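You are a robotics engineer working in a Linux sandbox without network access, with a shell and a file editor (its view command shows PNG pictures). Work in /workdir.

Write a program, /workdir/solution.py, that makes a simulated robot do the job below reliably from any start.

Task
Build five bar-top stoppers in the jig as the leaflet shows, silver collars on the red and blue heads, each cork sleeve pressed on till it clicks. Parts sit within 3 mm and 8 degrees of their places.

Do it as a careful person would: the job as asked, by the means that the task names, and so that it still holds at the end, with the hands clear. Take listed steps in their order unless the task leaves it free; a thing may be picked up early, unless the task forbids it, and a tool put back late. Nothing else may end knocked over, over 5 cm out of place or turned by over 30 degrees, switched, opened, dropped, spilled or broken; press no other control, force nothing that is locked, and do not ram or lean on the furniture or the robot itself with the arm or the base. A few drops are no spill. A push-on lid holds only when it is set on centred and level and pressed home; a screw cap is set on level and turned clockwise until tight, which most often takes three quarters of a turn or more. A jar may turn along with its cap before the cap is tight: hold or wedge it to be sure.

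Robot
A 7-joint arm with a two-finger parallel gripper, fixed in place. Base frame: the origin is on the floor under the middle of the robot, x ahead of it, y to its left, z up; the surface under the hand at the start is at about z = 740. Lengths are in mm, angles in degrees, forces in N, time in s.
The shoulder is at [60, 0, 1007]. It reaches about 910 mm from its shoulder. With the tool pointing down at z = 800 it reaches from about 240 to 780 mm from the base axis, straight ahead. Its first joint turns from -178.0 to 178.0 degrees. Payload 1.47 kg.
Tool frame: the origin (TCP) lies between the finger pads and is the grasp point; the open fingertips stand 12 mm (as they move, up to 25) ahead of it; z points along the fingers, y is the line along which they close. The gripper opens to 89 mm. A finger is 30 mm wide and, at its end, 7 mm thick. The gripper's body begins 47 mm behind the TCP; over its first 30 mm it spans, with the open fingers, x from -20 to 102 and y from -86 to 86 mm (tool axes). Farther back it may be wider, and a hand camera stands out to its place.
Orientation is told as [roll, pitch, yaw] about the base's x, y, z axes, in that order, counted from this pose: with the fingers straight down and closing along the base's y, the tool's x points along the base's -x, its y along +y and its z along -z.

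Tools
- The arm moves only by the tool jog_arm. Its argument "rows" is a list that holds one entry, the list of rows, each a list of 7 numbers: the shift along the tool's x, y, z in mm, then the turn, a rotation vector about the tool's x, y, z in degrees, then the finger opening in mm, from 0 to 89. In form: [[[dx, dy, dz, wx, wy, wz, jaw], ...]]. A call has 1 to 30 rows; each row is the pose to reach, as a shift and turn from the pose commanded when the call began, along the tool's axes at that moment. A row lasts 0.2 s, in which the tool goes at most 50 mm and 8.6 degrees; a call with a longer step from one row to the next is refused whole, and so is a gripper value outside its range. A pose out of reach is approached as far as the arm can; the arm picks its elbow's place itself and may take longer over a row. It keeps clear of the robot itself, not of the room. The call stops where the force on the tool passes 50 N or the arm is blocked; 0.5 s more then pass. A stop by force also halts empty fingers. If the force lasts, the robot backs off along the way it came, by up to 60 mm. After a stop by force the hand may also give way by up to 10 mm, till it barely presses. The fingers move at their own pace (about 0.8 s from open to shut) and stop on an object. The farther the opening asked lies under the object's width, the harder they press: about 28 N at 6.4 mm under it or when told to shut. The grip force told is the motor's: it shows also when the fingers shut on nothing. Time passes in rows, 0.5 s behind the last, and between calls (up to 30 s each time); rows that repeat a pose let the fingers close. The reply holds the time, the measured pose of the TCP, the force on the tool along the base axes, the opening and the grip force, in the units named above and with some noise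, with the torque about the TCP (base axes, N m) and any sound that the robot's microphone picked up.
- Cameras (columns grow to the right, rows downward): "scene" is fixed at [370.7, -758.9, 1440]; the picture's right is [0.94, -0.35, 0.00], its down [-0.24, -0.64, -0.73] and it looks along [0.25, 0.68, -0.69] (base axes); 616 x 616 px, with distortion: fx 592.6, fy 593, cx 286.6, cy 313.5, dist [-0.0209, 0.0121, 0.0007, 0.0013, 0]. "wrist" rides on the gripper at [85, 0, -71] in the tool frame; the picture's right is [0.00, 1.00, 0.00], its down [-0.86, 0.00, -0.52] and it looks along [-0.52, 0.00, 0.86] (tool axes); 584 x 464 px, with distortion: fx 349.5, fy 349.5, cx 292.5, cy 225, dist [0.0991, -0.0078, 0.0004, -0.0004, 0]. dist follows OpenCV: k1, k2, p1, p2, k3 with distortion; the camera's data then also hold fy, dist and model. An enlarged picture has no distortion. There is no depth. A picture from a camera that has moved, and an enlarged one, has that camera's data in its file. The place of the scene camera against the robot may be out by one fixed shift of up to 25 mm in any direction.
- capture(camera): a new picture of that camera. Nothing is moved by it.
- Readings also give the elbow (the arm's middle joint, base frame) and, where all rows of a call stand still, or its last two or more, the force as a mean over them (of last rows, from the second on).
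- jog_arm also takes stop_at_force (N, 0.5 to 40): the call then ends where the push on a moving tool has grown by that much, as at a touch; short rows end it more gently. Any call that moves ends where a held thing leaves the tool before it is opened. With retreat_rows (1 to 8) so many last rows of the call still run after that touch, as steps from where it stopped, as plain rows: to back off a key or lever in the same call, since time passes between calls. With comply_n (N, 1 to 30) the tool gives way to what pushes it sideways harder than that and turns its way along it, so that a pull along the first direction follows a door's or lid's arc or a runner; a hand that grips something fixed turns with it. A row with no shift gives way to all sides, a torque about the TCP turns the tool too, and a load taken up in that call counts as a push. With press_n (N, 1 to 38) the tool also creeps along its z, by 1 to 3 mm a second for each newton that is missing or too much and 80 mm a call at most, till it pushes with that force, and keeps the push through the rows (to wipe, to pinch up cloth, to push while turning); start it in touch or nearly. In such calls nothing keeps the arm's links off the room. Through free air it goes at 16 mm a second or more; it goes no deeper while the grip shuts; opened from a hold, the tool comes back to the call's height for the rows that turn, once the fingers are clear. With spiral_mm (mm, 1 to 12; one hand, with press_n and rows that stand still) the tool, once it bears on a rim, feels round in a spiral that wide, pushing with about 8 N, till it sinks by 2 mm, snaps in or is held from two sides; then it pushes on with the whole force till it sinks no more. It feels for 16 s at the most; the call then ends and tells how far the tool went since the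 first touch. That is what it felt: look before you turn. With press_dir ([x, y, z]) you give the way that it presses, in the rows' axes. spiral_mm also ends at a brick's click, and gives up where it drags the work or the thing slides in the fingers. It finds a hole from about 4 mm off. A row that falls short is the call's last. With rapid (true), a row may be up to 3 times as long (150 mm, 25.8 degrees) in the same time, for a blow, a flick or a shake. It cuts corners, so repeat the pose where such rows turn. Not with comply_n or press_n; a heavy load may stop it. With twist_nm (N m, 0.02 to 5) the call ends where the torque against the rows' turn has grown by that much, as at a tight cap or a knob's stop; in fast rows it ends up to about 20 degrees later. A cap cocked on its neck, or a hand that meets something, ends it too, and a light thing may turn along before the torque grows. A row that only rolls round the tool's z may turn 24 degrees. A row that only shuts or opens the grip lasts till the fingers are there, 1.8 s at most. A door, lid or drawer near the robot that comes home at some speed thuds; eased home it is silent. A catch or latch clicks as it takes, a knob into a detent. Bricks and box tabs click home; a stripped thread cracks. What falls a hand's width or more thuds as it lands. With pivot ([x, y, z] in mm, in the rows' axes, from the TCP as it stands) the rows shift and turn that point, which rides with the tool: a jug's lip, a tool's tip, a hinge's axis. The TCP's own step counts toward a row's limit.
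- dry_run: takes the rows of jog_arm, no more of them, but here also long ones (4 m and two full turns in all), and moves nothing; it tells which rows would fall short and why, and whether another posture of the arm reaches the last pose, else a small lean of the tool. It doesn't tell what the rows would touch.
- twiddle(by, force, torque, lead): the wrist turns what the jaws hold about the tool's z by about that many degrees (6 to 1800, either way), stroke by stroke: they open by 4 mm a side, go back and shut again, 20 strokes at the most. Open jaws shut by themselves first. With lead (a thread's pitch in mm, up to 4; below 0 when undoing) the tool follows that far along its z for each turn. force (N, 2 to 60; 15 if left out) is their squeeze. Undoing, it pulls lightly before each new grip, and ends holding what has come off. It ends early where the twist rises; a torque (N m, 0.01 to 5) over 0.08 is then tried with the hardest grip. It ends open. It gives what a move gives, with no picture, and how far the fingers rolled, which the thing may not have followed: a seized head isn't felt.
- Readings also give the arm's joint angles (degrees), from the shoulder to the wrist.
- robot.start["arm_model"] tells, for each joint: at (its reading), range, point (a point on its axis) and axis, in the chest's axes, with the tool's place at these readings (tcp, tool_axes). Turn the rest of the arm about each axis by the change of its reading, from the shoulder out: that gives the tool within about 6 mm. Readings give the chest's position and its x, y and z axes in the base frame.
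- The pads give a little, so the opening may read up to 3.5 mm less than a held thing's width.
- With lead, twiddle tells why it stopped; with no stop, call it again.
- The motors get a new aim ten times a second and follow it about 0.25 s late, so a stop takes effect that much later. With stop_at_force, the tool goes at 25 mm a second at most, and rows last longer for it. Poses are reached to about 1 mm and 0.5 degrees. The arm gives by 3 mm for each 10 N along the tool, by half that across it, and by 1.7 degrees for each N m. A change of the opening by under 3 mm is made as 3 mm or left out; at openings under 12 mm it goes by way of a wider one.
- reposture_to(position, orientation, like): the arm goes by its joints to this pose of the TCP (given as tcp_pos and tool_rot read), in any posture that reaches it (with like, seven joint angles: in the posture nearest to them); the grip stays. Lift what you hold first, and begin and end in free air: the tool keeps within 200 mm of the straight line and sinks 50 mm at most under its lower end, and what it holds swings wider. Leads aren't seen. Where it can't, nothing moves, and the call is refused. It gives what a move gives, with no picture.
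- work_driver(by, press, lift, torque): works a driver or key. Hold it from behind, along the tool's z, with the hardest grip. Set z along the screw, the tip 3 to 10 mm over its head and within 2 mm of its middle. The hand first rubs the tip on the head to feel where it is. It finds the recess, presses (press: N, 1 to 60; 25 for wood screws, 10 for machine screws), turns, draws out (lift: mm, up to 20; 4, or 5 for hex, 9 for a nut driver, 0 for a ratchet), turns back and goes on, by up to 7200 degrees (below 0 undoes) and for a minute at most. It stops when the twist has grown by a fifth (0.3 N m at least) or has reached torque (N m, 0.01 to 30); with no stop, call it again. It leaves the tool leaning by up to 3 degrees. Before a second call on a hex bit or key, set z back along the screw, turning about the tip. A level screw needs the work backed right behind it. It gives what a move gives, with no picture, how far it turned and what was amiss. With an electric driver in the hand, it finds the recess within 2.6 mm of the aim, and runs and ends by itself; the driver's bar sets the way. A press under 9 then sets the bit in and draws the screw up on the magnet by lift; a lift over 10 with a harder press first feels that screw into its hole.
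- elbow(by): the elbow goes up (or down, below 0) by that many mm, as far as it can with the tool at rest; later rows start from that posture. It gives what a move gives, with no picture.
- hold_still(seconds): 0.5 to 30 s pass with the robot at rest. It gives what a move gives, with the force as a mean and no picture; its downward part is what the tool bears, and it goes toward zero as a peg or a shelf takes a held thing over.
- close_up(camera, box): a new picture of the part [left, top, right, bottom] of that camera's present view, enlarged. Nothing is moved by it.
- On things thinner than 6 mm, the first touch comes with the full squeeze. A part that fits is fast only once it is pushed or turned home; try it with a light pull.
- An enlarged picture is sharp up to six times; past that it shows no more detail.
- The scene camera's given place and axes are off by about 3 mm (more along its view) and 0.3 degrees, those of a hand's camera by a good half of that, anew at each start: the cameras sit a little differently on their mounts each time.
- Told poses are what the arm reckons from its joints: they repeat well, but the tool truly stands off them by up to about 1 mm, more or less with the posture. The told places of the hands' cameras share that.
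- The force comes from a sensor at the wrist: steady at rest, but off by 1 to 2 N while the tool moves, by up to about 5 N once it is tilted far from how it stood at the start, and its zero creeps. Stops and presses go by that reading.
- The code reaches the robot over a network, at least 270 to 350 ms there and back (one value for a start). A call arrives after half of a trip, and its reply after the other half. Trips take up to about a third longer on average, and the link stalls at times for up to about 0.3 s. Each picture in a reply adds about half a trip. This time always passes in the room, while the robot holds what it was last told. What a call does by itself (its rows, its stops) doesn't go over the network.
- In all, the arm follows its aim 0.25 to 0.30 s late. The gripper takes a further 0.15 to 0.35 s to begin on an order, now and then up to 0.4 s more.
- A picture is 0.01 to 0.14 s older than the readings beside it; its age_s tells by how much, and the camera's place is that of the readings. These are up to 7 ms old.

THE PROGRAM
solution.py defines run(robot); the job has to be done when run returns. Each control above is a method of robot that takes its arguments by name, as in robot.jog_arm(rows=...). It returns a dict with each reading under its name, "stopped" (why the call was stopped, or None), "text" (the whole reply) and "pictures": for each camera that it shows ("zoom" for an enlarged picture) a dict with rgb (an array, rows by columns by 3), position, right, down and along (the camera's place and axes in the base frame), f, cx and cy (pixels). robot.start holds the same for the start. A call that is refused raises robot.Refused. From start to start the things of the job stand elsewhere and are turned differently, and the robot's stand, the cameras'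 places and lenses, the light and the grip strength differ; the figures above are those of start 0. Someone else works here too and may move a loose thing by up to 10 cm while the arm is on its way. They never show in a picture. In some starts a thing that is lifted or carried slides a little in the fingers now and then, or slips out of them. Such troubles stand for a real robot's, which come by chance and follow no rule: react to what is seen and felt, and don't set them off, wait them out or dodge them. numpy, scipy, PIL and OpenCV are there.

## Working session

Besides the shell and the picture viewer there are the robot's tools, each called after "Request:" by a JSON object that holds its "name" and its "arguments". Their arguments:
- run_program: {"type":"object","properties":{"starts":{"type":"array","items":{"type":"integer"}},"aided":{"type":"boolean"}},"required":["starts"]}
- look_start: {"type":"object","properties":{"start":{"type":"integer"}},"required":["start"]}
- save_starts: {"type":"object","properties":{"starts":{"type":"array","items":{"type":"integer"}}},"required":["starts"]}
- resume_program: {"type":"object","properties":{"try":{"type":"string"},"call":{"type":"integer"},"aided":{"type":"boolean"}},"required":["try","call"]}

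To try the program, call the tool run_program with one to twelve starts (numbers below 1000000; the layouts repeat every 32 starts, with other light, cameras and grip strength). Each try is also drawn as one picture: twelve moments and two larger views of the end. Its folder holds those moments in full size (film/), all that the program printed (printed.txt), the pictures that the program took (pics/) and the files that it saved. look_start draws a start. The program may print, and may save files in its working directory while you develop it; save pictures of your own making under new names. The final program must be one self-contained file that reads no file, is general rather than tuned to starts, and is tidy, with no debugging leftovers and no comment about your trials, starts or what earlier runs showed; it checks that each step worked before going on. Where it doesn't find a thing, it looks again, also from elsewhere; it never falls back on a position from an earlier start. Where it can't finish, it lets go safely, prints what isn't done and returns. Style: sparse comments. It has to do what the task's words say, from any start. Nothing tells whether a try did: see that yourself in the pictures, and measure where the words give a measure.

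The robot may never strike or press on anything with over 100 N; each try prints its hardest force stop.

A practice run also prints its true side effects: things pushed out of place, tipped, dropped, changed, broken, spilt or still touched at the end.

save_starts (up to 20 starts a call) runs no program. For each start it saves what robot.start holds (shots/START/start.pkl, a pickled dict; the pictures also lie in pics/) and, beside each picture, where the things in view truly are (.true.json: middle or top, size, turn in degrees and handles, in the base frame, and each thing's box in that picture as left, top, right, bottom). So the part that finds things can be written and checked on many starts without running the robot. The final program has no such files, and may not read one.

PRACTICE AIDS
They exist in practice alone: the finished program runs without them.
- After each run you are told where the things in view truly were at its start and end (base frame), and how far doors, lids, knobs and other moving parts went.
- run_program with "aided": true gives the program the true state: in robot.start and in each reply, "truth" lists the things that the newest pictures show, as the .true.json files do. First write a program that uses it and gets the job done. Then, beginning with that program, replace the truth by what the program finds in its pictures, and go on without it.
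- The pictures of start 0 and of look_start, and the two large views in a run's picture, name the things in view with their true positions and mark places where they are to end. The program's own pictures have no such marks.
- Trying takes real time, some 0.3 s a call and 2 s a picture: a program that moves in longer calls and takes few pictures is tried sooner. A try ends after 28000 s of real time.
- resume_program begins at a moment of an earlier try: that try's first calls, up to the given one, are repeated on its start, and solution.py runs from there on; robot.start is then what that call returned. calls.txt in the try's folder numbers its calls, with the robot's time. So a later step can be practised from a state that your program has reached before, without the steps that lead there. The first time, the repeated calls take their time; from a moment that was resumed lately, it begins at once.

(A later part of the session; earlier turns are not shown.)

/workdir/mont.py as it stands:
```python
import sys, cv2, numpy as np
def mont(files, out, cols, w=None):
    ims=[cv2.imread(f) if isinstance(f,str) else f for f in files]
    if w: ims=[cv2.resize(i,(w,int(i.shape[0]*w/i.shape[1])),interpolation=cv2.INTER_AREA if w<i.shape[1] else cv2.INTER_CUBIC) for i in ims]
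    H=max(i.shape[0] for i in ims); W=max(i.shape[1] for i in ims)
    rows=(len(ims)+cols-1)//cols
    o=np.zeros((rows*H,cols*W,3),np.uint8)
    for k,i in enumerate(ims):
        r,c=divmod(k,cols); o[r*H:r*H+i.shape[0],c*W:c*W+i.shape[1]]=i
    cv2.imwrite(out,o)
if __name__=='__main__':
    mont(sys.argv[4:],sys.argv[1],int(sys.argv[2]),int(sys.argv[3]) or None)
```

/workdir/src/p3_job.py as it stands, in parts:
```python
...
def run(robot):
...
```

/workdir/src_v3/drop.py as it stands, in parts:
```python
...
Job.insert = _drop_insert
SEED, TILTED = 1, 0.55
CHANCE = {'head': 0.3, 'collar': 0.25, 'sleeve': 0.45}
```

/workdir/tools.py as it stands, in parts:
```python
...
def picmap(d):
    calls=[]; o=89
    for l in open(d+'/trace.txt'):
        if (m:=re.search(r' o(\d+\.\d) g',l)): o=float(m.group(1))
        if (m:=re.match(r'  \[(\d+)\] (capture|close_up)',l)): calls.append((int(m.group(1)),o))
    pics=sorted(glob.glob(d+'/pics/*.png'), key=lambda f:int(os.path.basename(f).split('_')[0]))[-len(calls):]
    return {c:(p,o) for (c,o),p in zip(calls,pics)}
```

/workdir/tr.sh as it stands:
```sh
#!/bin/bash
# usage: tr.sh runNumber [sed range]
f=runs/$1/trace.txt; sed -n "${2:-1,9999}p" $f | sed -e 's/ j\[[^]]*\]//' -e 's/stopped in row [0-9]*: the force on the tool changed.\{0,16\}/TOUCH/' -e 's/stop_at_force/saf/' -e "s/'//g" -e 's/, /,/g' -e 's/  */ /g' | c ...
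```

```bash
cd /workdir && sed -i 's/^SEED, TILTED = 1, 0.55/SEED, TILTED = 2, 0.4/' src/drop.py && ./build.sh src/dev.py src/drop.py && tail -3 solution.py
```

```text
Job.insert = _drop_insert
SEED, TILTED = 2, 0.4
CHANCE = {'head': 0.3, 'collar': 0.25, 'sleeve': 0.45}
```

Request:
{"name": "run_program", "arguments": {"starts": [47,65,69,70,75,76,78], "aided": true}}

```text
start 47: the program ran to its end; ended at 967 s after 419 calls; force stops 0; side effects: none; picture: runs/018_start47/film.png
truly, at the start (base frame, mm): stopper head middle [644.0, 181.0, 766.0], turned -100.0 degrees; stopper collar middle [472.0, -405.0, 744.0], turned 129.0 degrees; stopper head middle [557.0, 101.0, 766.0], turned -100.0 degrees; stopper collar middle [480.0, -167.0, 744.0], turned -16.0 degrees; stopper head middle [579.0, 223.0, 766.0], turned -100.0 degrees; stopper collar middle [423.0, -221.0, 744.0], turned -137.0 degrees; stopper head middle [633.0, 118.0, 766.0], turned -100.0 degrees; stopper collar middle [503.0, -97.0, 744.0], turned 66.0 degrees; stopper head middle [568.0, 162.0, 766.0], turned -100.0 degrees; stopper collar middle [708.0, -135.0, 744.0], turned 151.0 degrees; cork sleeve middle [602.0, -389.0, 756.0], turned -81.0 degrees; cork sleeve middle [611.0, -451.0, 756.0], turned -81.0 degrees; cork sleeve middle [621.0, -512.0, 756.0], turned -81.0 degrees; cork sleeve middle [677.0, -408.0, 756.0], turned -81.0 degrees; cork sleeve middle [687.0, -471.0, 756.0], turned -81.0 degrees; head tray middle [603.0, 155.0, 747.0], turned -100.0 degrees
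truly, at the end (base frame, mm): stopper head middle [585.0, -14.0, 776.0], turned -120.0 degrees; stopper collar middle [585.0, -14.0, 776.0], turned 133.0 degrees; stopper head middle [585.0, -72.0, 776.0], turned -138.0 degrees; stopper collar middle [585.0, -188.0, 776.0], turned 73.0 degrees; stopper head middle [585.0, -130.0, 776.0], turned -120.0 degrees; stopper collar middle [585.0, -246.0, 776.0], turned -136.0 degrees; stopper head middle [585.0, -188.0, 776.0], turned -113.0 degrees; stopper collar middle [585.0, -71.0, 776.0], turned 21.0 degrees; stopper head middle [585.0, -246.0, 776.0], turned -121.0 degrees; stopper collar middle [585.0, -129.0, 776.0], turned 124.0 degrees; cork sleeve middle [585.0, -246.0, 793.0], turned 3.0 degrees; cork sleeve middle [607.0, -451.0, 756.0], turned -103.0 degrees; cork sleeve middle [621.0, -512.0, 756.0], turned -81.0 degrees; cork sleeve middle [585.0, -188.0, 793.0], turned -96.0 degrees; cork sleeve middle [687.0, -471.0, 756.0], turned -81.0 degrees; head tray middle [603.0, 155.0, 747.0], turned -100.0 degrees
The sleeve of the white stopper: the fingers have no room to take it.
The sleeve of the white stopper: the fingers have no room to take it.
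The sleeve of the white stopper: the fingers have no room to take it.
The sleeve of the red stopper: the fingers have no room to take it.
The sleeve of the red stopper: the fingers have no room to take it.
The sleeve of the red stopper: the fingers have no room to take it.
The sleeve of the black stopper: the fingers have no room to take it.
The sleeve of the black stopper: the fingers have no room to take it.
The sleeve of the black stopper: the fingers have no room to take it.
Not done: white stopper: sleeve; red stopper: sleeve; black stopper: sleeve

start 65: the program ran to its end; ended at 1778 s after 757 calls; force stops 0; side effects: none; picture: runs/018_start65/film.png
truly, at the start (base frame, mm): stopper head middle [754.0, 369.0, 766.0], turned -95.0 degrees; stopper collar middle [781.0, 9.0, 744.0], turned -166.0 degrees; stopper head middle [674.0, 281.0, 766.0], turned -95.0 degrees; stopper collar middle [736.0, -206.0, 744.0], turned -124.0 degrees; stopper head middle [684.0, 405.0, 766.0], turned -95.0 degrees; stopper collar middle [734.0, -128.0, 744.0], turned -14.0 degrees; stopper head middle [749.0, 305.0, 766.0], turned -95.0 degrees; stopper collar middle [649.0, 178.0, 744.0], turned -55.0 degrees; stopper head middle [679.0, 343.0, 766.0], turned -95.0 degrees; stopper collar middle [692.0, -57.0, 744.0], turned 141.0 degrees; cork sleeve middle [550.0, -267.0, 756.0], turned -108.0 degrees; cork sleeve middle [531.0, -326.0, 756.0], turned -108.0 degrees; cork sleeve middle [512.0, -384.0, 756.0], turned -108.0 degrees; cork sleeve middle [609.0, -318.0, 756.0], turned -108.0 degrees; cork sleeve middle [590.0, -378.0, 756.0], turned -108.0 degrees
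truly, at the end (base frame, mm): stopper head middle [635.0, 86.0, 776.0], turned -120.0 degrees; stopper collar middle [635.0, 86.0, 776.0], turned -93.0 degrees; stopper head middle [635.0, 28.0, 776.0], turned -120.0 degrees; stopper collar middle [635.0, -88.0, 776.0], turned -62.0 degrees; stopper head middle [635.0, -30.0, 776.0], turned -123.0 degrees; stopper collar middle [635.0, -145.0, 776.0], turned 46.0 degrees; stopper head middle [635.0, -88.0, 776.0], turned -150.0 degrees; stopper collar middle [635.0, 28.0, 776.0], turned 95.0 degrees; stopper head middle [635.0, -146.0, 776.0], turned -120.0 degrees; stopper collar middle [635.0, -30.0, 776.0], turned 74.0 degrees; cork sleeve middle [635.0, -146.0, 793.0], turned -130.0 degrees; cork sleeve middle [635.0, -30.0, 793.0], turned -123.0 degrees; cork sleeve middle [635.0, 86.0, 793.0], turned -116.0 degrees; cork sleeve middle [635.0, -88.0, 793.0], turned -56.0 degrees; cork sleeve middle [635.0, 28.0, 793.0], turned 91.0 degrees; leaflet middle [928.0, -48.0, 873.0], turned -92.0 degrees
All five stoppers are built, and each sleeve clicked.

start 69: the program ran to its end; ended at 3387 s after 1210 calls; force stops 1, the hardest at 50 N; side effects: none; picture: runs/018_start69/film.png
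truly, at the start (base frame, mm): stopper head middle [530.0, 509.0, 766.0], turned -66.0 degrees; stopper collar middle [453.0, 185.0, 744.0], turned -167.0 degrees; stopper head middle [502.0, 394.0, 766.0], turned -66.0 degrees; stopper collar middle [773.0, -155.0, 744.0], turned 58.0 degrees; stopper head middle [452.0, 508.0, 766.0], turned -66.0 degrees; stopper collar middle [740.0, 349.0, 744.0], turned -156.0 degrees; stopper head middle [556.0, 451.0, 766.0], turned -66.0 degrees; stopper collar middle [666.0, 489.0, 744.0], turned 134.0 degrees; stopper head middle [477.0, 451.0, 766.0], turned -66.0 degrees; stopper collar middle [478.0, 79.0, 744.0], turned 110.0 degrees; cork sleeve middle [432.0, -145.0, 756.0], turned -60.0 degrees; cork sleeve middle [463.0, -198.0, 756.0], turned -60.0 degrees; cork sleeve middle [493.0, -252.0, 756.0], turned -60.0 degrees; cork sleeve middle [509.0, -135.0, 756.0], turned -60.0 degrees; cork sleeve middle [541.0, -190.0, 756.0], turned -60.0 degrees; sleeve tray middle [494.0, -180.0, 747.0], turned -60.0 degrees
truly, at the end (base frame, mm): stopper head middle [585.0, 236.0, 776.0], turned 85.0 degrees; stopper collar middle [584.0, 236.0, 776.0], turned 73.0 degrees; stopper head middle [585.0, 178.0, 776.0], turned -72.0 degrees; stopper collar middle [585.0, 62.0, 776.0], turned 74.0 degrees; stopper head middle [585.0, 120.0, 776.0], turned -116.0 degrees; stopper collar middle [586.0, 4.0, 776.0], turned -164.0 degrees; stopper head middle [585.0, 62.0, 776.0], turned -103.0 degrees; stopper collar middle [585.0, 179.0, 776.0], turned 133.0 degrees; stopper head middle [585.0, 4.0, 776.0], turned -119.0 degrees; stopper collar middle [585.0, 120.0, 776.0], turned 139.0 degrees; cork sleeve middle [585.0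, 178.0, 793.0], turned -105.0 degrees; cork sleeve middle [585.0, 62.0, 793.0], turned -105.0 degrees; cork sleeve middle [585.0, 4.0, 793.0], turned -84.0 degrees; cork sleeve middle [372.0, 82.0, 750.0], turned -76.0 degrees; cork sleeve middle [585.0, 120.0, 793.0], turned 106.0 degrees; sleeve tray middle [494.0, -180.0, 747.0], turned -60.0 degrees
Not done: black stopper: sleeve

start 70: the program ran to its end; ended at 1142 s after 505 calls; force stops 0; side effects: none; picture: runs/018_start70/film.png
truly, at the start (base frame, mm): stopper head middle [580.0, 324.0, 766.0], turned -65.0 degrees; stopper collar middle [517.0, -127.0, 744.0], turned -7.0 degrees; stopper head middle [554.0, 208.0, 766.0], turned -65.0 degrees; stopper collar middle [712.0, -48.0, 744.0], turned -32.0 degrees; stopper head middle [502.0, 321.0, 766.0], turned -65.0 degrees; stopper collar middle [722.0, 40.0, 744.0], turned -35.0 degrees; stopper head middle [607.0, 266.0, 766.0], turned -65.0 degrees; stopper collar middle [530.0, 1.0, 744.0], turned 49.0 degrees; stopper head middle [528.0, 265.0, 766.0], turned -65.0 degrees; stopper collar middle [433.0, -178.0, 744.0], turned 116.0 degrees; cork sleeve middle [541.0, -359.0, 756.0], turned -102.0 degrees; cork sleeve middle [528.0, -419.0, 756.0], turned -102.0 degrees; cork sleeve middle [515.0, -480.0, 756.0], turned -102.0 degrees; cork sleeve middle [605.0, -403.0, 756.0], turned -102.0 degrees; cork sleeve middle [592.0, -466.0, 756.0], turned -102.0 degrees; head tray middle [561.0, 280.0, 747.0], turned -65.0 degrees
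truly, at the end (base frame, mm): stopper head middle [635.0, 36.0, 776.0], turned -86.0 degrees; stopper collar middle [635.0, -196.0, 776.0], turned 58.0 degrees; stopper head middle [635.0, -22.0, 776.0], turned -86.0 degrees; stopper collar middle [635.0, -138.0, 776.0], turned 23.0 degrees; stopper head middle [635.0, -80.0, 776.0], turned -96.0 degrees; stopper collar middle [635.0, -80.0, 776.0], turned 34.0 degrees; stopper head middle [635.0, -138.0, 776.0], turned -83.0 degrees; stopper collar middle [541.0, 13.0, 744.0], turned 97.0 degrees; stopper head middle [635.0, -196.0, 776.0], turned -78.0 degrees; stopper collar middle [635.0, 37.0, 776.0], turned 108.0 degrees; cork sleeve middle [635.0, -196.0, 793.0], turned -141.0 degrees; cork sleeve middle [635.0, -80.0, 793.0], turned -92.0 degrees; cork sleeve middle [515.0, -480.0, 756.0], turned -102.0 degrees; cork sleeve middle [635.0, -138.0, 793.0], turned -114.0 degrees; cork sleeve middle [635.0, 36.0, 793.0], turned -102.0 degrees; leaflet middle [932.0, -48.0, 873.0], turned -77.0 degrees
The collar of the red stopper: the fingers have no room to take it.
The collar of the red stopper: the fingers have no room to take it.
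The collar of the red stopper: the fingers have no room to take it.
Not done: red stopper: collar

start 75: the program ran to its end; ended at 3421 s after 1149 calls; force stops 0; side effects: none; picture: runs/018_start75/film.png
truly, at the start (base frame, mm): stopper head middle [573.0, 281.0, 766.0], turned -73.0 degrees; stopper collar middle [746.0, -162.0, 744.0], turned 82.0 degrees; stopper head middle [532.0, 170.0, 766.0], turned -73.0 degrees; stopper collar middle [746.0, -233.0, 744.0], turned -22.0 degrees; stopper head middle [495.0, 289.0, 766.0], turned -73.0 degrees; stopper collar middle [562.0, -25.0, 744.0], turned 12.0 degrees; stopper head middle [592.0, 220.0, 766.0], turned -73.0 degrees; stopper collar middle [722.0, -94.0, 744.0], turned 55.0 degrees; stopper head middle [513.0, 229.0, 766.0], turned -73.0 degrees; stopper collar middle [768.0, 17.0, 744.0], turned -90.0 degrees; cork sleeve middle [598.0, -367.0, 756.0], turned -125.0 degrees; cork sleeve middle [562.0, -418.0, 756.0], turned -125.0 degrees; cork sleeve middle [526.0, -468.0, 756.0], turned -125.0 degrees; cork sleeve middle [640.0, -433.0, 756.0], turned -125.0 degrees; cork sleeve middle [602.0, -486.0, 756.0], turned -125.0 degrees
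truly, at the end (base frame, mm): stopper head middle [635.0, 36.0, 776.0], turned -83.0 degrees; stopper collar middle [635.0, -79.0, 776.0], turned 120.0 degrees; stopper head middle [635.0, -22.0, 776.0], turned -79.0 degrees; stopper collar middle [635.0, -138.0, 776.0], turned -76.0 degrees; stopper head middle [635.0, -80.0, 776.0], turned -17.0 degrees; stopper collar middle [636.0, -196.0, 776.0], turned 11.0 degrees; stopper head middle [635.0, -138.0, 776.0], turned 149.0 degrees; stopper collar middle [635.0, -22.0, 776.0], turned 135.0 degrees; stopper head middle [635.0, -196.0, 776.0], turned -94.0 degrees; stopper collar middle [635.0, 36.0, 776.0], turned -98.0 degrees; cork sleeve middle [635.0, 36.0, 793.0], turned -132.0 degrees; cork sleeve middle [635.0, -22.0, 793.0], turned -140.0 degrees; cork sleeve middle [635.0, -196.0, 793.0], turned -177.0 degrees; cork sleeve middle [635.0, -80.0, 793.0], turned -127.0 degrees; cork sleeve middle [603.0, -486.0, 756.0], turned -126.0 degrees; leaflet middle [914.0, -65.0, 873.0], turned -93.0 degrees
Not done: blue stopper: sleeve

start 76: the program ran to its end; ended at 1483 s after 635 calls; force stops 0; side effects: none; picture: runs/018_start76/film.png
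truly, at the start (base frame, mm): stopper head middle [644.0, -346.0, 766.0], turned -171.0 degrees; stopper collar middle [275.0, -468.0, 744.0], turned 100.0 degrees; stopper head middle [540.0, -289.0, 766.0], turned -171.0 degrees; stopper collar middle [386.0, -625.0, 744.0], turned 113.0 degrees; stopper head middle [663.0, -270.0, 766.0], turned -171.0 degrees; stopper collar middle [234.0, -424.0, 744.0], turned -153.0 degrees; stopper head middle [581.0, -356.0, 766.0], turned -171.0 degrees; stopper collar middle [379.0, -720.0, 744.0], turned -177.0 degrees; stopper head middle [602.0, -280.0, 766.0], turned -171.0 degrees; stopper collar middle [223.0, -551.0, 744.0], turned 63.0 degrees; cork sleeve middle [169.0, -661.0, 756.0], turned -148.0 degrees; cork sleeve middle [116.0, -693.0, 756.0], turned -148.0 degrees; cork sleeve middle [64.0, -726.0, 756.0], turned -148.0 degrees; cork sleeve middle [182.0, -738.0, 756.0], turned -148.0 degrees; cork sleeve middle [127.0, -771.0, 756.0], turned -148.0 degrees; sleeve tray middle [135.0, -724.0, 747.0], turned -148.0 degrees
truly, at the end (base frame, mm): stopper head middle [439.0, -459.0, 776.0], turned 158.0 degrees; stopper collar middle [358.0, -541.0, 776.0], turned 90.0 degrees; stopper head middle [399.0, -500.0, 776.0], turned -178.0 degrees; stopper collar middle [316.0, -582.0, 776.0], turned 162.0 degrees; stopper head middle [357.0, -541.0, 776.0], turned 165.0 degrees; stopper collar middle [275.0, -623.0, 776.0], turned -92.0 degrees; stopper head middle [316.0, -582.0, 776.0], turned 178.0 degrees; stopper collar middle [399.0, -500.0, 776.0], turned 42.0 degrees; stopper head middle [275.0, -623.0, 776.0], turned 172.0 degrees; stopper collar middle [439.0, -459.0, 776.0], turned 114.0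 degrees; cork sleeve middle [275.0, -623.0, 793.0], turned -171.0 degrees; cork sleeve middle [316.0, -582.0, 793.0], turned -173.0 degrees; cork sleeve middle [439.0, -459.0, 793.0], turned -111.0 degrees; cork sleeve middle [357.0, -541.0, 793.0], turned -179.0 degrees; cork sleeve middle [399.0, -500.0, 793.0], turned -151.0 degrees; leaflet middle [568.0, -727.0, 873.0], turned -135.0 degrees
All five stoppers are built, and each sleeve clicked.

start 78: the program ran to its end; ended at 3095 s after 1123 calls; force stops 0; side effects: none; picture: runs/018_start78/film.png
truly, at the start (base frame, mm): stopper head middle [623.0, 452.0, 766.0], turned -110.0 degrees; stopper collar middle [702.0, -192.0, 744.0], turned -106.0 degrees; stopper head middle [524.0, 388.0, 766.0], turned -110.0 degrees; stopper collar middle [684.0, -38.0, 744.0], turned -75.0 degrees; stopper head middle [566.0, 504.0, 766.0], turned -110.0 degrees; stopper collar middle [668.0, -108.0, 744.0], turned -46.0 degrees; stopper head middle [601.0, 391.0, 766.0], turned -110.0 degrees; stopper collar middle [431.0, 0.0, 744.0], turned 173.0 degrees; stopper head middle [545.0, 446.0, 766.0], turned -110.0 degrees; stopper collar middle [702.0, 188.0, 744.0], turned 134.0 degrees; cork sleeve middle [531.0, -222.0, 756.0], turned -84.0 degrees; cork sleeve middle [538.0, -284.0, 756.0], turned -84.0 degrees; cork sleeve middle [545.0, -346.0, 756.0], turned -84.0 degrees; cork sleeve middle [606.0, -244.0, 756.0], turned -84.0 degrees; cork sleeve middle [613.0, -308.0, 756.0], turned -84.0 degrees; sleeve tray middle [573.0, -280.0, 747.0], turned -84.0 degrees
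truly, at the end (base frame, mm): stopper head middle [585.0, 186.0, 776.0], turned -153.0 degrees; stopper collar middle [585.0, 185.0, 776.0], turned -78.0 degrees; stopper head middle [585.0, 128.0, 776.0], turned 18.0 degrees; stopper collar middle [585.0, 12.0, 776.0], turned -13.0 degrees; stopper head middle [585.0, 70.0, 776.0], turned -152.0 degrees; stopper collar middle [586.0, -46.0, 776.0], turned -56.0 degrees; stopper head middle [585.0, 12.0, 776.0], turned -148.0 degrees; stopper collar middle [585.0, 128.0, 776.0], turned -83.0 degrees; stopper head middle [585.0, -46.0, 776.0], turned 140.0 degrees; stopper collar middle [586.0, 70.0, 776.0], turned -137.0 degrees; cork sleeve middle [585.0, -46.0, 793.0], turned -126.0 degrees; cork sleeve middle [585.0, 12.0, 793.0], turned -92.0 degrees; cork sleeve middle [585.0, 186.0, 793.0], turned -108.0 degrees; cork sleeve middle [521.0, 105.0, 750.0], turned 24.0 degrees; cork sleeve middle [585.0, 128.0, 793.0], turned -87.0 degrees; sleeve tray middle [573.0, -280.0, 747.0], turned -84.0 degrees
The sleeve of the white stopper: the fingers have no room to take it.
The sleeve of the white stopper: the fingers have no room to take it.
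The sleeve of the white stopper: the fingers have no room to take it.
Not done: green stopper: click; white stopper: sleeve
```

```bash
cd /workdir && python3 anom.py 018 2>&1 | grep -E "start(47|70)" | cut -c1-1300; grep -a -A1 "^locate" runs/018_start47/trace.txt | tail -4 | cut -c1-220;  grep -a -A1 "^locate (collar, silver" runs/018_start70/trace.txt | tail -4 | cut -c1-220; grep -an "DROP" runs/018_start47/trace.txt runs/018_start70/trace.txt
```

```text
018_start47 grip 28 spirals 11 snaps 2 repos 15 | @90 DROP 'red', 'head')  f0.4 ; @262 DROP 'green', 'sleeve')  f0.8 ; @316 push_top sleeve cork  None; @352 push_top sleeve cork  None; @367 DROP 'white', 'sleeve')  f0.0 ; @382 resolve sleeve ax[ 0.02 -0.23 0.97] s0.61> 1s; @385 resolve sleeve ax[ 0.03 -0.53 0.85] s0.81> 2s; @388 resolve sleeve ax[ 0.05 -0.58 0.81] s0.79> 1s; @391 resolve sleeve ax[0.17 0.45 0.88] s0.79> 1s; @394 resolve sleeve ax[ 0.03 -0.58 0.82] s0.84> 1s; @397 resolve sleeve ax[0.13 0.37 0.92] s0.82> 1s; @400 resolve sleeve ax[ 0.04 -0.58 0.81] s0.82> 1s; @403 resolve sleeve ax[ 0.02 -0.58 0.82] s0.84> 1s; @406 resolve sleeve ax[ 0.01 -0.46 0.89] s0.81> 1s | The sleeve of the white stopper: the fingers have no room to take it.
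018_start70 grip 28 spirals 12 snaps 4 repos 20 | @49 DROP 'blue', 'head')  f0.9 ; @70 suspects 2 11s; @77 resolve head ax[0. 0. 1.] s0.92> 7s; @225 heard thud; @225 DROP 'red', 'collar')  f0.1 ; @240 resolve collar ax[0.97 0.24 0.02] s0.77> 1s; @243 resolve collar ax[-0.79 -0.04 0.61] s0.75> 1s; @246 resolve collar ax[0.97 0.23 0.03] s0.79> 1s; @278 heard thud; @278 DROP 'green', 'sleeve')  f0.5 ; @331 push_top sleeve cork  None; @339 grasp sleeve cork  False; @373 push_top sleeve cork  None; @388 DROP 'white', 'sleeve')  f1.0 T; @409 suspects 2 18s; @416 resolve sleeve ax[-0.87 0.48 0.02] s0.90> 3s; @425 insert nest white  False; @434 put_down ) ->  None; @467 push_top sleeve cork  None | The collar of the red stopper: the fingers have no room to take it.
plan_grasp (<sleeve cork [915.14 -59.38 747.91] ax[ 0.02 -0.58  0.82] s0.84>, view) -> None
--
locate (sleeve, cork, [584.47 -12.79 755.47]) -> (<sleeve cork [919.62 -63.27 758.54] ax[ 0.01 -0.46  0.89] s0.81>, view)
plan_grasp (<sleeve cork [919.62 -63.27 758.54] ax[ 0.01 -0.46  0.89] s0.81>, view) -> None
plan_grasp (<collar silver [ 890.24 -147.58  745.71] ax[-0.79 -0.04  0.61] s0.75>, view) -> None
--
locate (collar, silver, [634.97 -21.73 754.3 ]) -> (<collar silver [ 886.52 -155.78  792.4 ] ax[0.97 0.23 0.03] s0.79>, view)
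plan_grasp (<collar silver [ 886.52 -155.78  792.4 ] ax[0.97 0.23 0.03] s0.79>, view) -> None
runs/018_start47/trace.txt:143:DROP ('red', 'head') u0.72 !! f0.4 
runs/018_start47/trace.txt:444:DROP ('green', 'sleeve') u0.85 !! f0.8 
runs/018_start47/trace.txt:615:DROP ('white', 'sleeve') u0.98 !! f0.0 
runs/018_start70/trace.txt:74:DROP ('blue', 'head') u0.54 !! f0.9 
runs/018_start70/trace.txt:377:DROP ('red', 'collar') u0.89 !! f0.1 
runs/018_start70/trace.txt:482:DROP ('green', 'sleeve') u0.91 !! f0.5 
runs/018_start70/trace.txt:663:DROP ('white', 'sleeve') u0.23 !! f1.0 T
```

```bash
cd /workdir && for s in 69 75 78; do python3 anom.py 018_start$s 2>&1 | sed -e 's/ -> *None//g' -e 's/resolve/res/g' -e 's/sleeve/sl/g' -e 's/insert nest/ins/g' -e 's/put_down )/pd/g' -e 's/ [0-9]*s;/;/g' -e 's/False/F/g' -e 's/  */ /g' | cut -c1-3300; done
```

```text
018_start69 grip 22 spirals 65 snaps 4 repos 58 | @108 DROP 'green', 'head') f1.0 ; @129 suspects 1; @137 res head ax[0.8 0.59 0.01] s0.86>; @144 ins green F; @153 pd; @160 res head ax[0.83 0.55 0. ] s0.89>; @167 ins green F; @175 pd; @195 resight head; @195 slide head [ 1. -0.2 9.2] 3deg; @283 resight collar; @283 slide collar [ 0. 0. -1.9] -7deg; @323 DROP 'black', 'sl') f1.0 ; @344 suspects 2; @351 res sl ax[0.07 1. 0.02] s0.87>; @359 ins black F; @367 pd; @379 weak <sl cork s0.56>; @379 slide sl [-5.2 -2.6 0.2] -33deg; @393 stack black 2 of 3 F; @423 resight sl; @430 resight sl; @437 resight sl; @444 resight sl; @451 resight sl; @455 ins black F; @463 pd; @482 resight sl; @489 resight sl; @496 resight sl; @503 resight sl; @510 resight sl; @514 ins black F; @522 pd; @541 resight sl; @548 resight sl; @555 resight sl; @562 resight sl; @569 resight sl; @573 ins black F; @581 pd; @600 resight sl; @607 resight sl; @614 resight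 sl; @621 resight sl; @628 resight sl; @632 ins black F; @640 pd; @659 resight sl; @666 resight sl; @673 resight sl; @680 resight sl; @687 resight sl; @691 ins black F; @699 pd; @718 resight sl; @725 resight sl; @732 resight sl; @739 resight sl; @746 resight sl; @750 ins black F; @758 pd; @777 resight sl; @784 resight sl; @791 resight sl; @798 resight sl; @805 resight sl; @809 ins black F; @817 pd; @829 DROP 'red', 'sl') f0.0 ; @869 resight sl; @876 resight sl; @883 resight sl; @890 resight sl; @897 resight sl; @901 ins red F; @904 STOP the held thing left the tool ; @904 heard thud; @904 pd !! Lost(); @925 suspects 0; @937 suspects 1; @949 suspects 2; @953 res sl None; @987 push_top sl cork None; @1002 STOP the force on the tool passed its limit at 50 N (the readings are from ; @1003 DROP 'white', 'sl') f0.7 T; @1025 suspects 1; @1032 res sl ax[0.11 0.86 0.5 ] s0.91>; @1039 ins white F; @1048 pd; @1106 DROP 'green', 'sl') f0.0 ; @1127 suspects 2; @1134 res sl None; @1141 res sl None; @1154 suspects 3; @1156 res sl ax[-0.92 -0.31 -0.26] s0.67>; @1160 grasp sl cork F; @1195 push_top sl cork None | Not done: black stopper: sl
018_start75 grip 28 spirals 66 snaps 4 repos 31 | @68 DROP 'white', 'head') f0.8 ; @89 suspects 1; @96 res head None; @109 suspects 2; @116 res head ax[-0.82 0.57 0. ] s0.93>; @124 ins white F; @133 pd; @204 DROP 'black', 'collar') f0.3 T; @226 suspects 3; @233 res collar ax[ 0.86 0.51 -0. ] s0.86>; @240 grasp collar gold F; @248 res collar ax[-0.86 -0.51 0. ] s0.86>; @255 grasp collar gold F; @263 res collar ax[ 0.86 0.51 -0. ] s0.87>; @270 ins black F; @278 pd; @439 push_top sl cork None; @476 push_top sl cork None; @491 DROP 'blue', 'sl') f1.0 T; @531 resight sl; @531 slide sl [-0. 0. 0.5] 3deg; @538 resight sl; @545 resight sl; @552 resight sl; @559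 resight sl; @563 ins blue F; @571 pd; @583 slide sl [ 0.4 -0. 0.9] 5deg; @590 resight sl; @597 resight sl; @604 resight sl; @611 resight sl; @618 resight sl; @622 ins blue F; @630 pd; @649 resight sl; @649 slide sl [ 0.5 -0. 0.3] 4deg; @656 resight sl; @663 resight sl; @670 resight sl; @677 resight sl; @681 ins blue F; @689 pd; @708 resight sl; @715 resight sl; @722 resight sl; @729 resight sl; @736 resight sl; @740 ins blue F; @748 pd; @767 resight sl; @774 resight sl; @781 resight sl; @788 resight sl; @788 slide sl [-0. -0. 0.5] 3deg; @795 resight sl; @799 ins blue F; @807 pd; @826 resight sl; @826 slide sl [-0.2 0. 0.8] 4deg; @833 resight sl; @840 resight sl; @847 resight sl; @854 resight sl; @858 ins blue F; @866 pd; @885 resight sl; @892 resight sl; @899 resight sl; @906 resight sl; @913 resight sl; @913 slide sl [0.2 0. 0.4] 3deg; @917 ins blue F; @925 pd; @944 resight sl; @944 slide sl [0.5 0. 0.2] 4deg; @951 resight sl; @958 resight sl; @965 resight sl; @972 resight sl; @976 ins blue F; @984 pd; @1003 resight sl; @1010 resight sl; @1017 resight sl; @1024 resight sl; @1031 resight sl; @1035 ins blue F; @1043 pd; @1056 DROP 'green', 'sl') f0.0 T; @1078 suspects 3; @1085 res sl ax[ 0.68 -0.73 -0.01] s0.86>; @1092 ins green F; @1100 pd; @1134 push_top sl cork None | Not done: blue stopper: sl
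018_start78 grip 28 spirals 69 snaps 4 repos 15 | @90 DROP 'red', 'head') f1.0 T; @111 suspects 1; @118 res head ax[-0.9 0.04 -0.42] s0.89>; @127 ins red F; @136 pd; @143 res head ax[0.89 0.46 0. ] s0.92>; @150 ins red F; @158 pd; @219 resight collar; @219 slide collar [-0.7 0. -0.6] -5deg; @225 resight collar; @225 slide collar [-1.2 -0. -1.6] -9deg; @266 DROP 'white', 'collar') f1.0 T; @287 suspects 1; @294 res collar ax[ 0.94 -0.34 0. ] s0.90>; @301 ins white F; @309 pd; @341 DROP 'red', 'collar') f0.6 T; @372 resight collar; @372 slide collar [-0.4 -0. -0.5] -6deg; @412 DROP 'green', 'sl') f1.0 ; @441 resight sl; @448 resight sl; @448 slide sl [-0.7 -0. -0.3] -4deg; @455 resight sl; @462 resight sl; @462 slide sl [-0.8 0. -0.1] -3deg; @469 resight sl; @473 ins green F; @481 pd; @499 resight sl; @506 resight sl; @506 slide sl [-0.9 0. 0.1] -3deg; @513 resight sl; @520 resight sl; @527 resight sl; @531 ins green F; @539 pd; @557 resight sl; @564 resight sl; @571 resight sl; @578 resight sl; @585 resight sl; @589 ins green F; @598 pd; @617 resight sl; @624 resight sl; @624 slide sl [-0.8 -0. -0.1] -3deg; @631 resight sl; @638 resight sl; @638 slide sl [-0.7 0. -0.1] -3deg; @645 resight sl; @649 ins green F; @657 pd; @676 resight sl; @683 resight sl; @690 resight sl; @697 resight sl; @697 slide sl [-0.6 0.1 -0.3] -3deg; @704 resight sl; @708 ins green F; @716 pd; @735 resight sl; @742 resight sl; @742 slide sl [-1. -0. 0.1] -3deg; @749 resight sl; @756 resight sl; @763 resight sl; @767 ins green F; @775 pd; @794 resight sl; @801 resight sl; @808 resight sl; @815 resight sl; @822 resight sl; @826 ins green F; @834 pd; @853 resight sl; @860 resight sl; @867 resight sl; @874 resight sl; @881 resight sl; @885 ins green F; @893 pd; @912 resight sl; @919 resight sl; @926 resight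 sl; @933 resight sl; @940 resight sl; @940 slide sl [-0.8 0. -0. ] -3deg; @944 ins green F; @952 pd; @964 DROP 'blue', 'sl') f0.9 ; @966 stack green 3 of 2 F; @976 push_top sl cork None; @981 push_top sl cork None; @996 push_top sl cork None; @1001 push_top sl cork None; @1037 push_top sl cork None; @1045 res sl ax[ 0.11 -0.35 0.93] s0.74>; @1048 res sl ax[0.11 0.47 0.87] s0.80>; @1051 res sl ax[0. 0. 1.] s0.72>; @1085 push_top sl cork None | The sl of the white stopper: the fingers have no room to take it.
The sl of the white stopper: the fingers have no room to take it.
The sl of the white stopper: the fingers have no room to
```

```bash
cd /workdir && show() { n=$(grep -n "\[$2\]" runs/018_start$1/trace.txt | head -1| cut -d: -f1); ./tr.sh 018_start$1 "$n,$((n+$3))" 175 | grep -v "^fit_held\|^inspect\|^sight"; }; show 69 367 62
```

```text
 [367] t864.6 jog_ p[462.5,127.3,867.3] r[0.1,54.8,136.3] F[-0.9,-0.1,-0.5] o43.9 g0.1 
put_down () -> None
 [368] t868.3 jog_ p[470.6,119.0,846.0] r[0.0,-0.2,-163.8] F[0.5,0.4,0.0] o88.7 g0.0 
 [369] capture 
locate (sleeve,cork,[585.03 236.02 755.34]) -> (<sleeve cork [464.6 124.63 739.5 ] ax[0. 0. 1.] s0.88>,view)
plan_grasp (<sleeve cork [464.6 124.63 739.5 ] ax[0. 0. 1.] s0.88>,view) -> <grip 2.0 [464.6 124.63 771.4 ] <yaw 77 tilt 0.0> 34.0>
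 [370] t875.1 jog_ p[464.6,125.3,846.0] r[0.1,-0.2,-103.0] F[0.3,0.4,0.2] o34.0 g0.1 
 [371] t878.2 jog_ {saf: 4} p[464.7,124.3,798.5] r[0.1,-0.2,-103.0] F[0.2,0.4,0.4] o34.0 g0.0 
 [372] close_up true sleeve [465.0,125.0,753.0] tilt 0
 match@372 <sleeve cork [465.69 123.5 739.89] ax[0. 0. 1.] s0.86> d[ 1.09 -1.13 0.38]
 [373] t879.9 jog_ p[465.7,125.0,800.9] r[0.1,-0.2,-103.0] F[0.5,0.6,0.2] o34.0 g0.0 
 [374] t882.3 jog_ {saf: 3.5} p[466.6,124.1,773.4] r[0.1,-0.2,-103.0] F[0.2,0.7,0.2] o34.0 g0.0 
 [375] t884.8 jog_ p[466.5,124.1,773.4] r[0.1,-0.2,-103.0] F[0.3,0.6,0.2] o19.6 g21.9 
 [376] close_up true sleeve [466.0,124.0,753.0] tilt 0
 match@376 <sleeve cork [466.88 123.97 741.32] ax[0. 0. 1.] s0.89> d[ 1.02 -0.39 0. ]
grasp (<sleeve cork [464.6 124.63 739.5 ] ax[0. 0. 1.] s0.88>,<grip 2.0 [464.6 124.63 771.4 ] <yaw 77 tilt 0.0> 34.0>) -> True
held <sleeve cork [-0.31 0.68 31.85] ax[-0. 0. -1.] s0.89>
 [377] t888.5 jog_ p[466.0,124.0,852.5] r[0.2,-0.1,-103.0] F[0.3,0.6,-0.1] o18.0 g13.3 
 [378] t892.2 jog_ p[585.4,236.0,853.7] r[0.1,0.0,-179.8] F[0.2,0.2,-0.1] o18.0 g12.6 
 [379] close_up true sleeve [587.0,237.0,883.0] tilt 9
 match@379 <head black [586.57 235.86 755.53] ax[0. 0. 1.] s0.92> d[1.06 0.45 0.19]
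held <sleeve cork [-5.53 -1.96 32.07] ax[ 0.54 0.01 -0.84] s0.56>
 [380] t895.5 jog_ p[573.3,234.1,836.5] r[-0.4,33.0,-179.9] F[-0.9,-0.3,0.2] o18.0 g13.3 
 [381] t898.7 jog_ {saf: 4} p[574.1,234.4,820.2] r[-0.4,32.9,-179.9] F[-1.5,-0.3,1.2] o18.0 g13.0 stopped in row 11: TOUCH 
 [382] t916.2 jog_ {press_n: 8.2,spiral_mm: 2.5} p[572.5,234.0,817.0] r[-0.7,33.9,-178.3] F[-4.0,0.0,8.5] o18.0 g13.6 {mean force: [-2.86,0.54,8.21],the tool went since the fi
 [383] t919.1 jog_ {press_n: 2.2,comply_n: 1.5} p[571.2,232.6,817.1] r[-0.5,33.5,-178.1] F[-1.4,0.6,2.9] o18.0 g13.5 {mean force: [-1.67,0.6,3.21]}
 [384] t922.0 jog_ {press_n: 8.2,comply_n: 2} p[570.7,234.5,816.2] r[-0.7,33.7,-178.1] F[-3.3,1.2,7.7] o18.0 g12.6 {mean force: [-2.99,0.96,7.19]}
 [385] t924.8 jog_ {press_n: 15.2,comply_n: 2} p[569.6,235.0,815.4] r[-1.0,34.3,-178.3] F[-3.1,0.4,15.3] o18.0 g13.4 {mean force: [-3.85,0.31,14.25]}
 [386] t927.7 jog_ {press_n: 8.2,comply_n: 1.5} p[567.5,234.9,814.2] r[-0.7,33.8,-178.1] F[-2.3,0.7,8.1] o18.0 g13.4 {mean force: [-2.04,0.78,8.33]}
 [387] t930.5 jog_ {press_n: 2.2,comply_n: 1.5} p[566.4,233.8,814.1] r[-0.5,33.5,-178.1] F[-1.4,0.5,2.8] o18.0 g13.1 {mean force: [-1.21,0.42,2.8]}
insert (<nest black [585.03 236.02 755.34]>) -> True
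 [388] t932.4 jog_ p[566.8,233.3,813.4] r[-0.5,33.5,-178.1] F[-1.1,-0.2,0.4] o28.8 g0.1 
 [389] t934.1 jog_ p[566.5,233.3,849.9] r[-0.5,33.5,-178.1] F[-1.2,-0.4,0.2] o28.8 g0.1 
 [390] t936.6 jog_ p[585.6,236.8,846.5] r[0.1,-0.1,-179.2] F[0.2,0.5,0.3] o88.7 g0.0 
 [391] close_up true collar [586.0,236.0,776.0] tilt 0
 match@391 <sleeve cork [588.91 237.99 781.34] ax[0. 0. 1.] s0.43> d[3.39 2.58 0. ]
 match@391 <collar gold [586.57 235.71 773.34] ax[0. 0. 1.] s0.96> d[1.05 0.29 0. ]
 [392] t939.9 jog_ p[585.1,235.8,845.6] r[-0.2,-0.2,-144.9] F[0.3,0.4,0.3] o88.7 g0.0 
 [393] close_up true head [585.0,236.0,776.0] tilt 0
 match@393 <sleeve cork [589.71 234.97 781.34] ax[0. 0. 1.] s0.38> d[ 4.2 -0.45 0. ]
 match@393 <collar gold [586.44 235.58 773.34] ax[0. 0. 1.] s0.93> d[0.92 0.16 0. ]
stack black 2 of 3 False
 [394] t943.0 jog_ p[585.0,235.9,961.3] r[-0.2,-0.2,-144.9] F[0.4,0.5,0.3] o88.7 g0.1 
 [395] t945.5 repo p[364.7,464.2,1042.0] r[-0.2,30.9,-123.3] F[-0.3,-0.3,0.9] o88.7 g0.1 
 [396] capture 
 [397] t948.4 repo p[514.8,318.0,1040.8] r[-0.1,30.9,-145.2] F[-0.8,-0.3,0.6] o88.7 g0.0 
 [398] capture 
 [399] t950.3 repo p[600.4,123.7,1041.5] r[-0.2,30.8,-167.1] F[-0.8,-0.7,0.7] o88.7 g0.0 
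 [400] capture 
 [401] t953.1 repo p[608.7,-86.9,1041.9] r[-0.1,31.0,171.0] F[-0.7,0.2,0.3] o88.7 g0.0 
 [402] capture 
 [403] t956.0 repo p[535.5,-286.7,1041.6] r[-0.2,30.9,148.6] F[-0.5,0.2,0.0] o88.7 g0.1 
 [404] capture 
 [405] t970.7 jog_ p[441.3,248.7,845.4] r[0.1,-0.2,-146.7] F[0.1,0.6,0.2] o88.7 g0.0 
 [406] capture 
locate (sleeve,cork,[585.03 236.02 755.34]) -> (<sleeve cork [440.19 249.74 741.11] ax[0. 0. 1.] s0.88>,view)
plan_grasp (<sleeve cork [440.19 249.74 741.11] ax[0. 0. 1.] s0.88>,view) -> <grip 0.7 [440.19 249.74 773.01] <yaw 13 tilt 0.0> 34.0>
 [407] t975.7 jog_ p[440.0,249.3,845.7] r[0.0,0.1,-166.5] F[0.0,0.4,0.2] o34.4 g0.1 
 [408] t978.8 jog_ {saf: 4} p[439.9,249.8,800.2] r[0.0,0.1,-166.4] F[0.1,0.8,0.3] o34.4 g0.0 
```

```bash
cd /workdir && cat pic.py | head -20; python3 pic.py 018_start69 3 330 376 379 393 && cp o.png tmp/a.png; grep -a "close_up" runs/018_start75/trace.txt | awk -F'[][]' '$2>491 && $2<530 {printf "%s ", $2}'; echo; grep -a "close_up" runs/018_start78/trace.txt | awk -F'[][]' '($2>412 && $2<440) || ($2>960 && $2<985) {printf "%s ", $2}'
```

```text
import sys,subprocess
from tools import *
d='runs/'+sys.argv[1]; M=picmap(d)
subprocess.run(['python3','mont.py','o.png',sys.argv[2],sys.argv[3]]+[M[int(c)][0] for c in sys.argv[4:]])
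493 495 497 499 501 517 521 524 
414 416 418 420 422 427 431 434 961 966 968 970 972 974 979 984 
```

```bash
cd /workdir && python3 - <<'E'
from tools import *
import subprocess
f=[picmap('runs/018_start69')[c][0] for c in (379,391,393)]+[picmap('runs/018_start75')[c][0] for c in (497,499,524)]+[picmap('runs/018_start78')[c][0] for c in (414,434,966)]
subprocess.run(['python3','mont.py','o.png','3','330']+f)
E
grep -a -A12 "\[49[2-9]\]" runs/018_start75/trace.txt | grep -a "close_up\|match\|stack" | cut -c1-150 | head -22; show() { n=$(grep -n "\[$2\]" runs/018_start$1/trace.txt | head -1| cut -d: -f1); ./tr.sh 018_start$1 "$n,$((n+$3))" 175 | grep -v "^fit_held\|^inspect\|^sight"; }; show 75 524 9;  show 78 414 4; show 78 434 9; show 78 966 2
```

```text
  [493] close_up true sleeve [635.0, 36.0, 793.0] tilt 0
    match@493 <sleeve cork [634.07  35.85 781.57] ax[0. 0. 1.] s0.93> d[-0.24  0.7   0.  ]
stack black 3 of 3 True
  [495] close_up true sleeve [635.0, -22.0, 793.0] tilt 0
    match@495 <sleeve cork [634.27 -22.7  781.59] ax[0. 0. 1.] s0.92> d[-0.41 -0.64  0.  ]
stack red 3 of 3 True
  [497] close_up true sleeve [635.0, -80.0, 793.0] tilt 0
    match@497 <sleeve cork [634.59 -79.89 781.6 ] ax[0. 0. 1.] s0.93> d[0.11 0.27 0.  ]
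stack white 3 of 3 True
  [499] close_up true collar [635.0, -139.0, 776.0] tilt 0
    match@499 <sleeve cork [ 637.36 -136.66  781.61] ax[0. 0. 1.] s0.43> d[2.52 1.92 0.  ]
    match@499 <collar silver [ 634.62 -138.84  773.61] ax[0. 0. 1.] s0.91> d[-0.22 -0.25  0.  ]
stack blue 2 of 2 False
  [501] close_up true collar [635.0, -197.0, 776.0] tilt 180
    match@501 <sleeve cork [ 637.29 -194.99  781.62] ax[0. 0. 1.] s0.45> d[2.9  1.62 0.  ]
    match@501 <collar gold [ 634.58 -197.08  773.62] ax[0. 0. 1.] s0.90> d[ 0.19 -0.47  0.  ]
stack green 2 of 2 False
 [524] close_up true sleeve [637.0,-139.0,832.0] tilt 180
 match@524 <head blue [ 635.02 -138.69 755.61] ax[0. 0. 1.] s0.94> d[ 0.19 -0.1 -0. ]
held <sleeve cork [ 0.58 -0.52 31.85] ax[-0. -0. -1.] s0.82>
 [525] t1321.0 jog_ p[634.3,-138.7,838.3] r[0.0,-0.2,179.6] F[0.5,0.2,-0.2] o19.5 g28.3 
 [526] t1323.1 jog_ {saf: 4} p[634.6,-139.4,831.5] r[0.0,-0.3,179.6] F[0.3,0.6,-0.1] o19.5 g27.6 stopped in row 6: TOUCH 
 [527] t1340.5 jog_ {press_n: 7.8,spiral_mm: 2.5} p[638.2,-138.1,831.6] r[0.1,-0.1,-179.7] F[-2.3,0.0,7.7] o19.5 g27.6 {mean force: [-0.07,0.1,7.54],the tool went since the fi
 [528] t1343.6 jog_ {press_n: 1.8,comply_n: 1.5} p[636.9,-137.4,831.2] r[0.1,0.0,179.8] F[0.5,-0.2,2.3] o19.5 g28.1 {mean force: [0.37,-0.14,2.72]}
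 [529] t1345.2 jog_ p[636.6,-136.8,852.7] r[0.2,0.0,179.8] F[0.0,0.1,-0.1] o19.5 g27.9 
 [414] close_up true sleeve [588.0,-47.0,807.0] tilt 15
 match@414 <sleeve cork [580.44 -45.04 782.39] ax[0. 0. 1.] s0.43> d[-5.25 -0.11 0. ]
 match@414 <collar gold [586.26 -44.62 774.39] ax[0. 0. 1.] s0.76> d[0.56 0.31 0. ]
stack green 2 of 2 False
 [434] close_up true sleeve [586.0,-45.0,833.0] tilt 0
 match@434 <head green [586.22 -44.49 756.47] ax[0. 0. 1.] s0.62> d[0.53 0.44 0.09]
held <sleeve cork [-1.45 0.48 31.96] ax[ 0. -0. -1.] s0.96>
 [435] t1000.4 jog_ p[588.0,-44.0,840.4] r[0.0,0.1,-179.8] F[-0.1,0.3,3.7] o20.1 g27.9 
 [436] t1001.9 jog_ {saf: 4} p[588.5,-44.2,840.5] r[0.0,0.1,-179.8] F[0.2,0.2,1.8] o20.1 g28.2 stopped in row 3: TOUCH 
 [437] t1019.3 jog_ {press_n: 11.7,spiral_mm: 2.5} p[590.8,-44.9,840.3] r[-0.2,0.4,-178.7] F[-0.7,1.6,8.7] o20.1 g28.0 {mean force: [0.64,0.16,8.71],the tool went since the fi
 [438] t1022.1 jog_ {press_n: 5.7,comply_n: 1.5} p[590.1,-45.4,840.1] r[0.0,0.2,-179.8] F[0.4,1.0,5.7] o20.1 g27.8 {mean force: [0.35,1.11,6.18]}
 [439] t1023.2 jog_ p[589.2,-45.1,851.7] r[0.1,-0.1,-179.7] F[0.7,0.3,0.7] o20.1 g28.3 
 [966] close_up true sleeve [585.0,-46.0,793.0] tilt 0
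 match@966 <sleeve cork [585.6 -45.09 782.39] ax[0. 0. 1.] s0.95> d[-0.1 -0.16 0. ]
```

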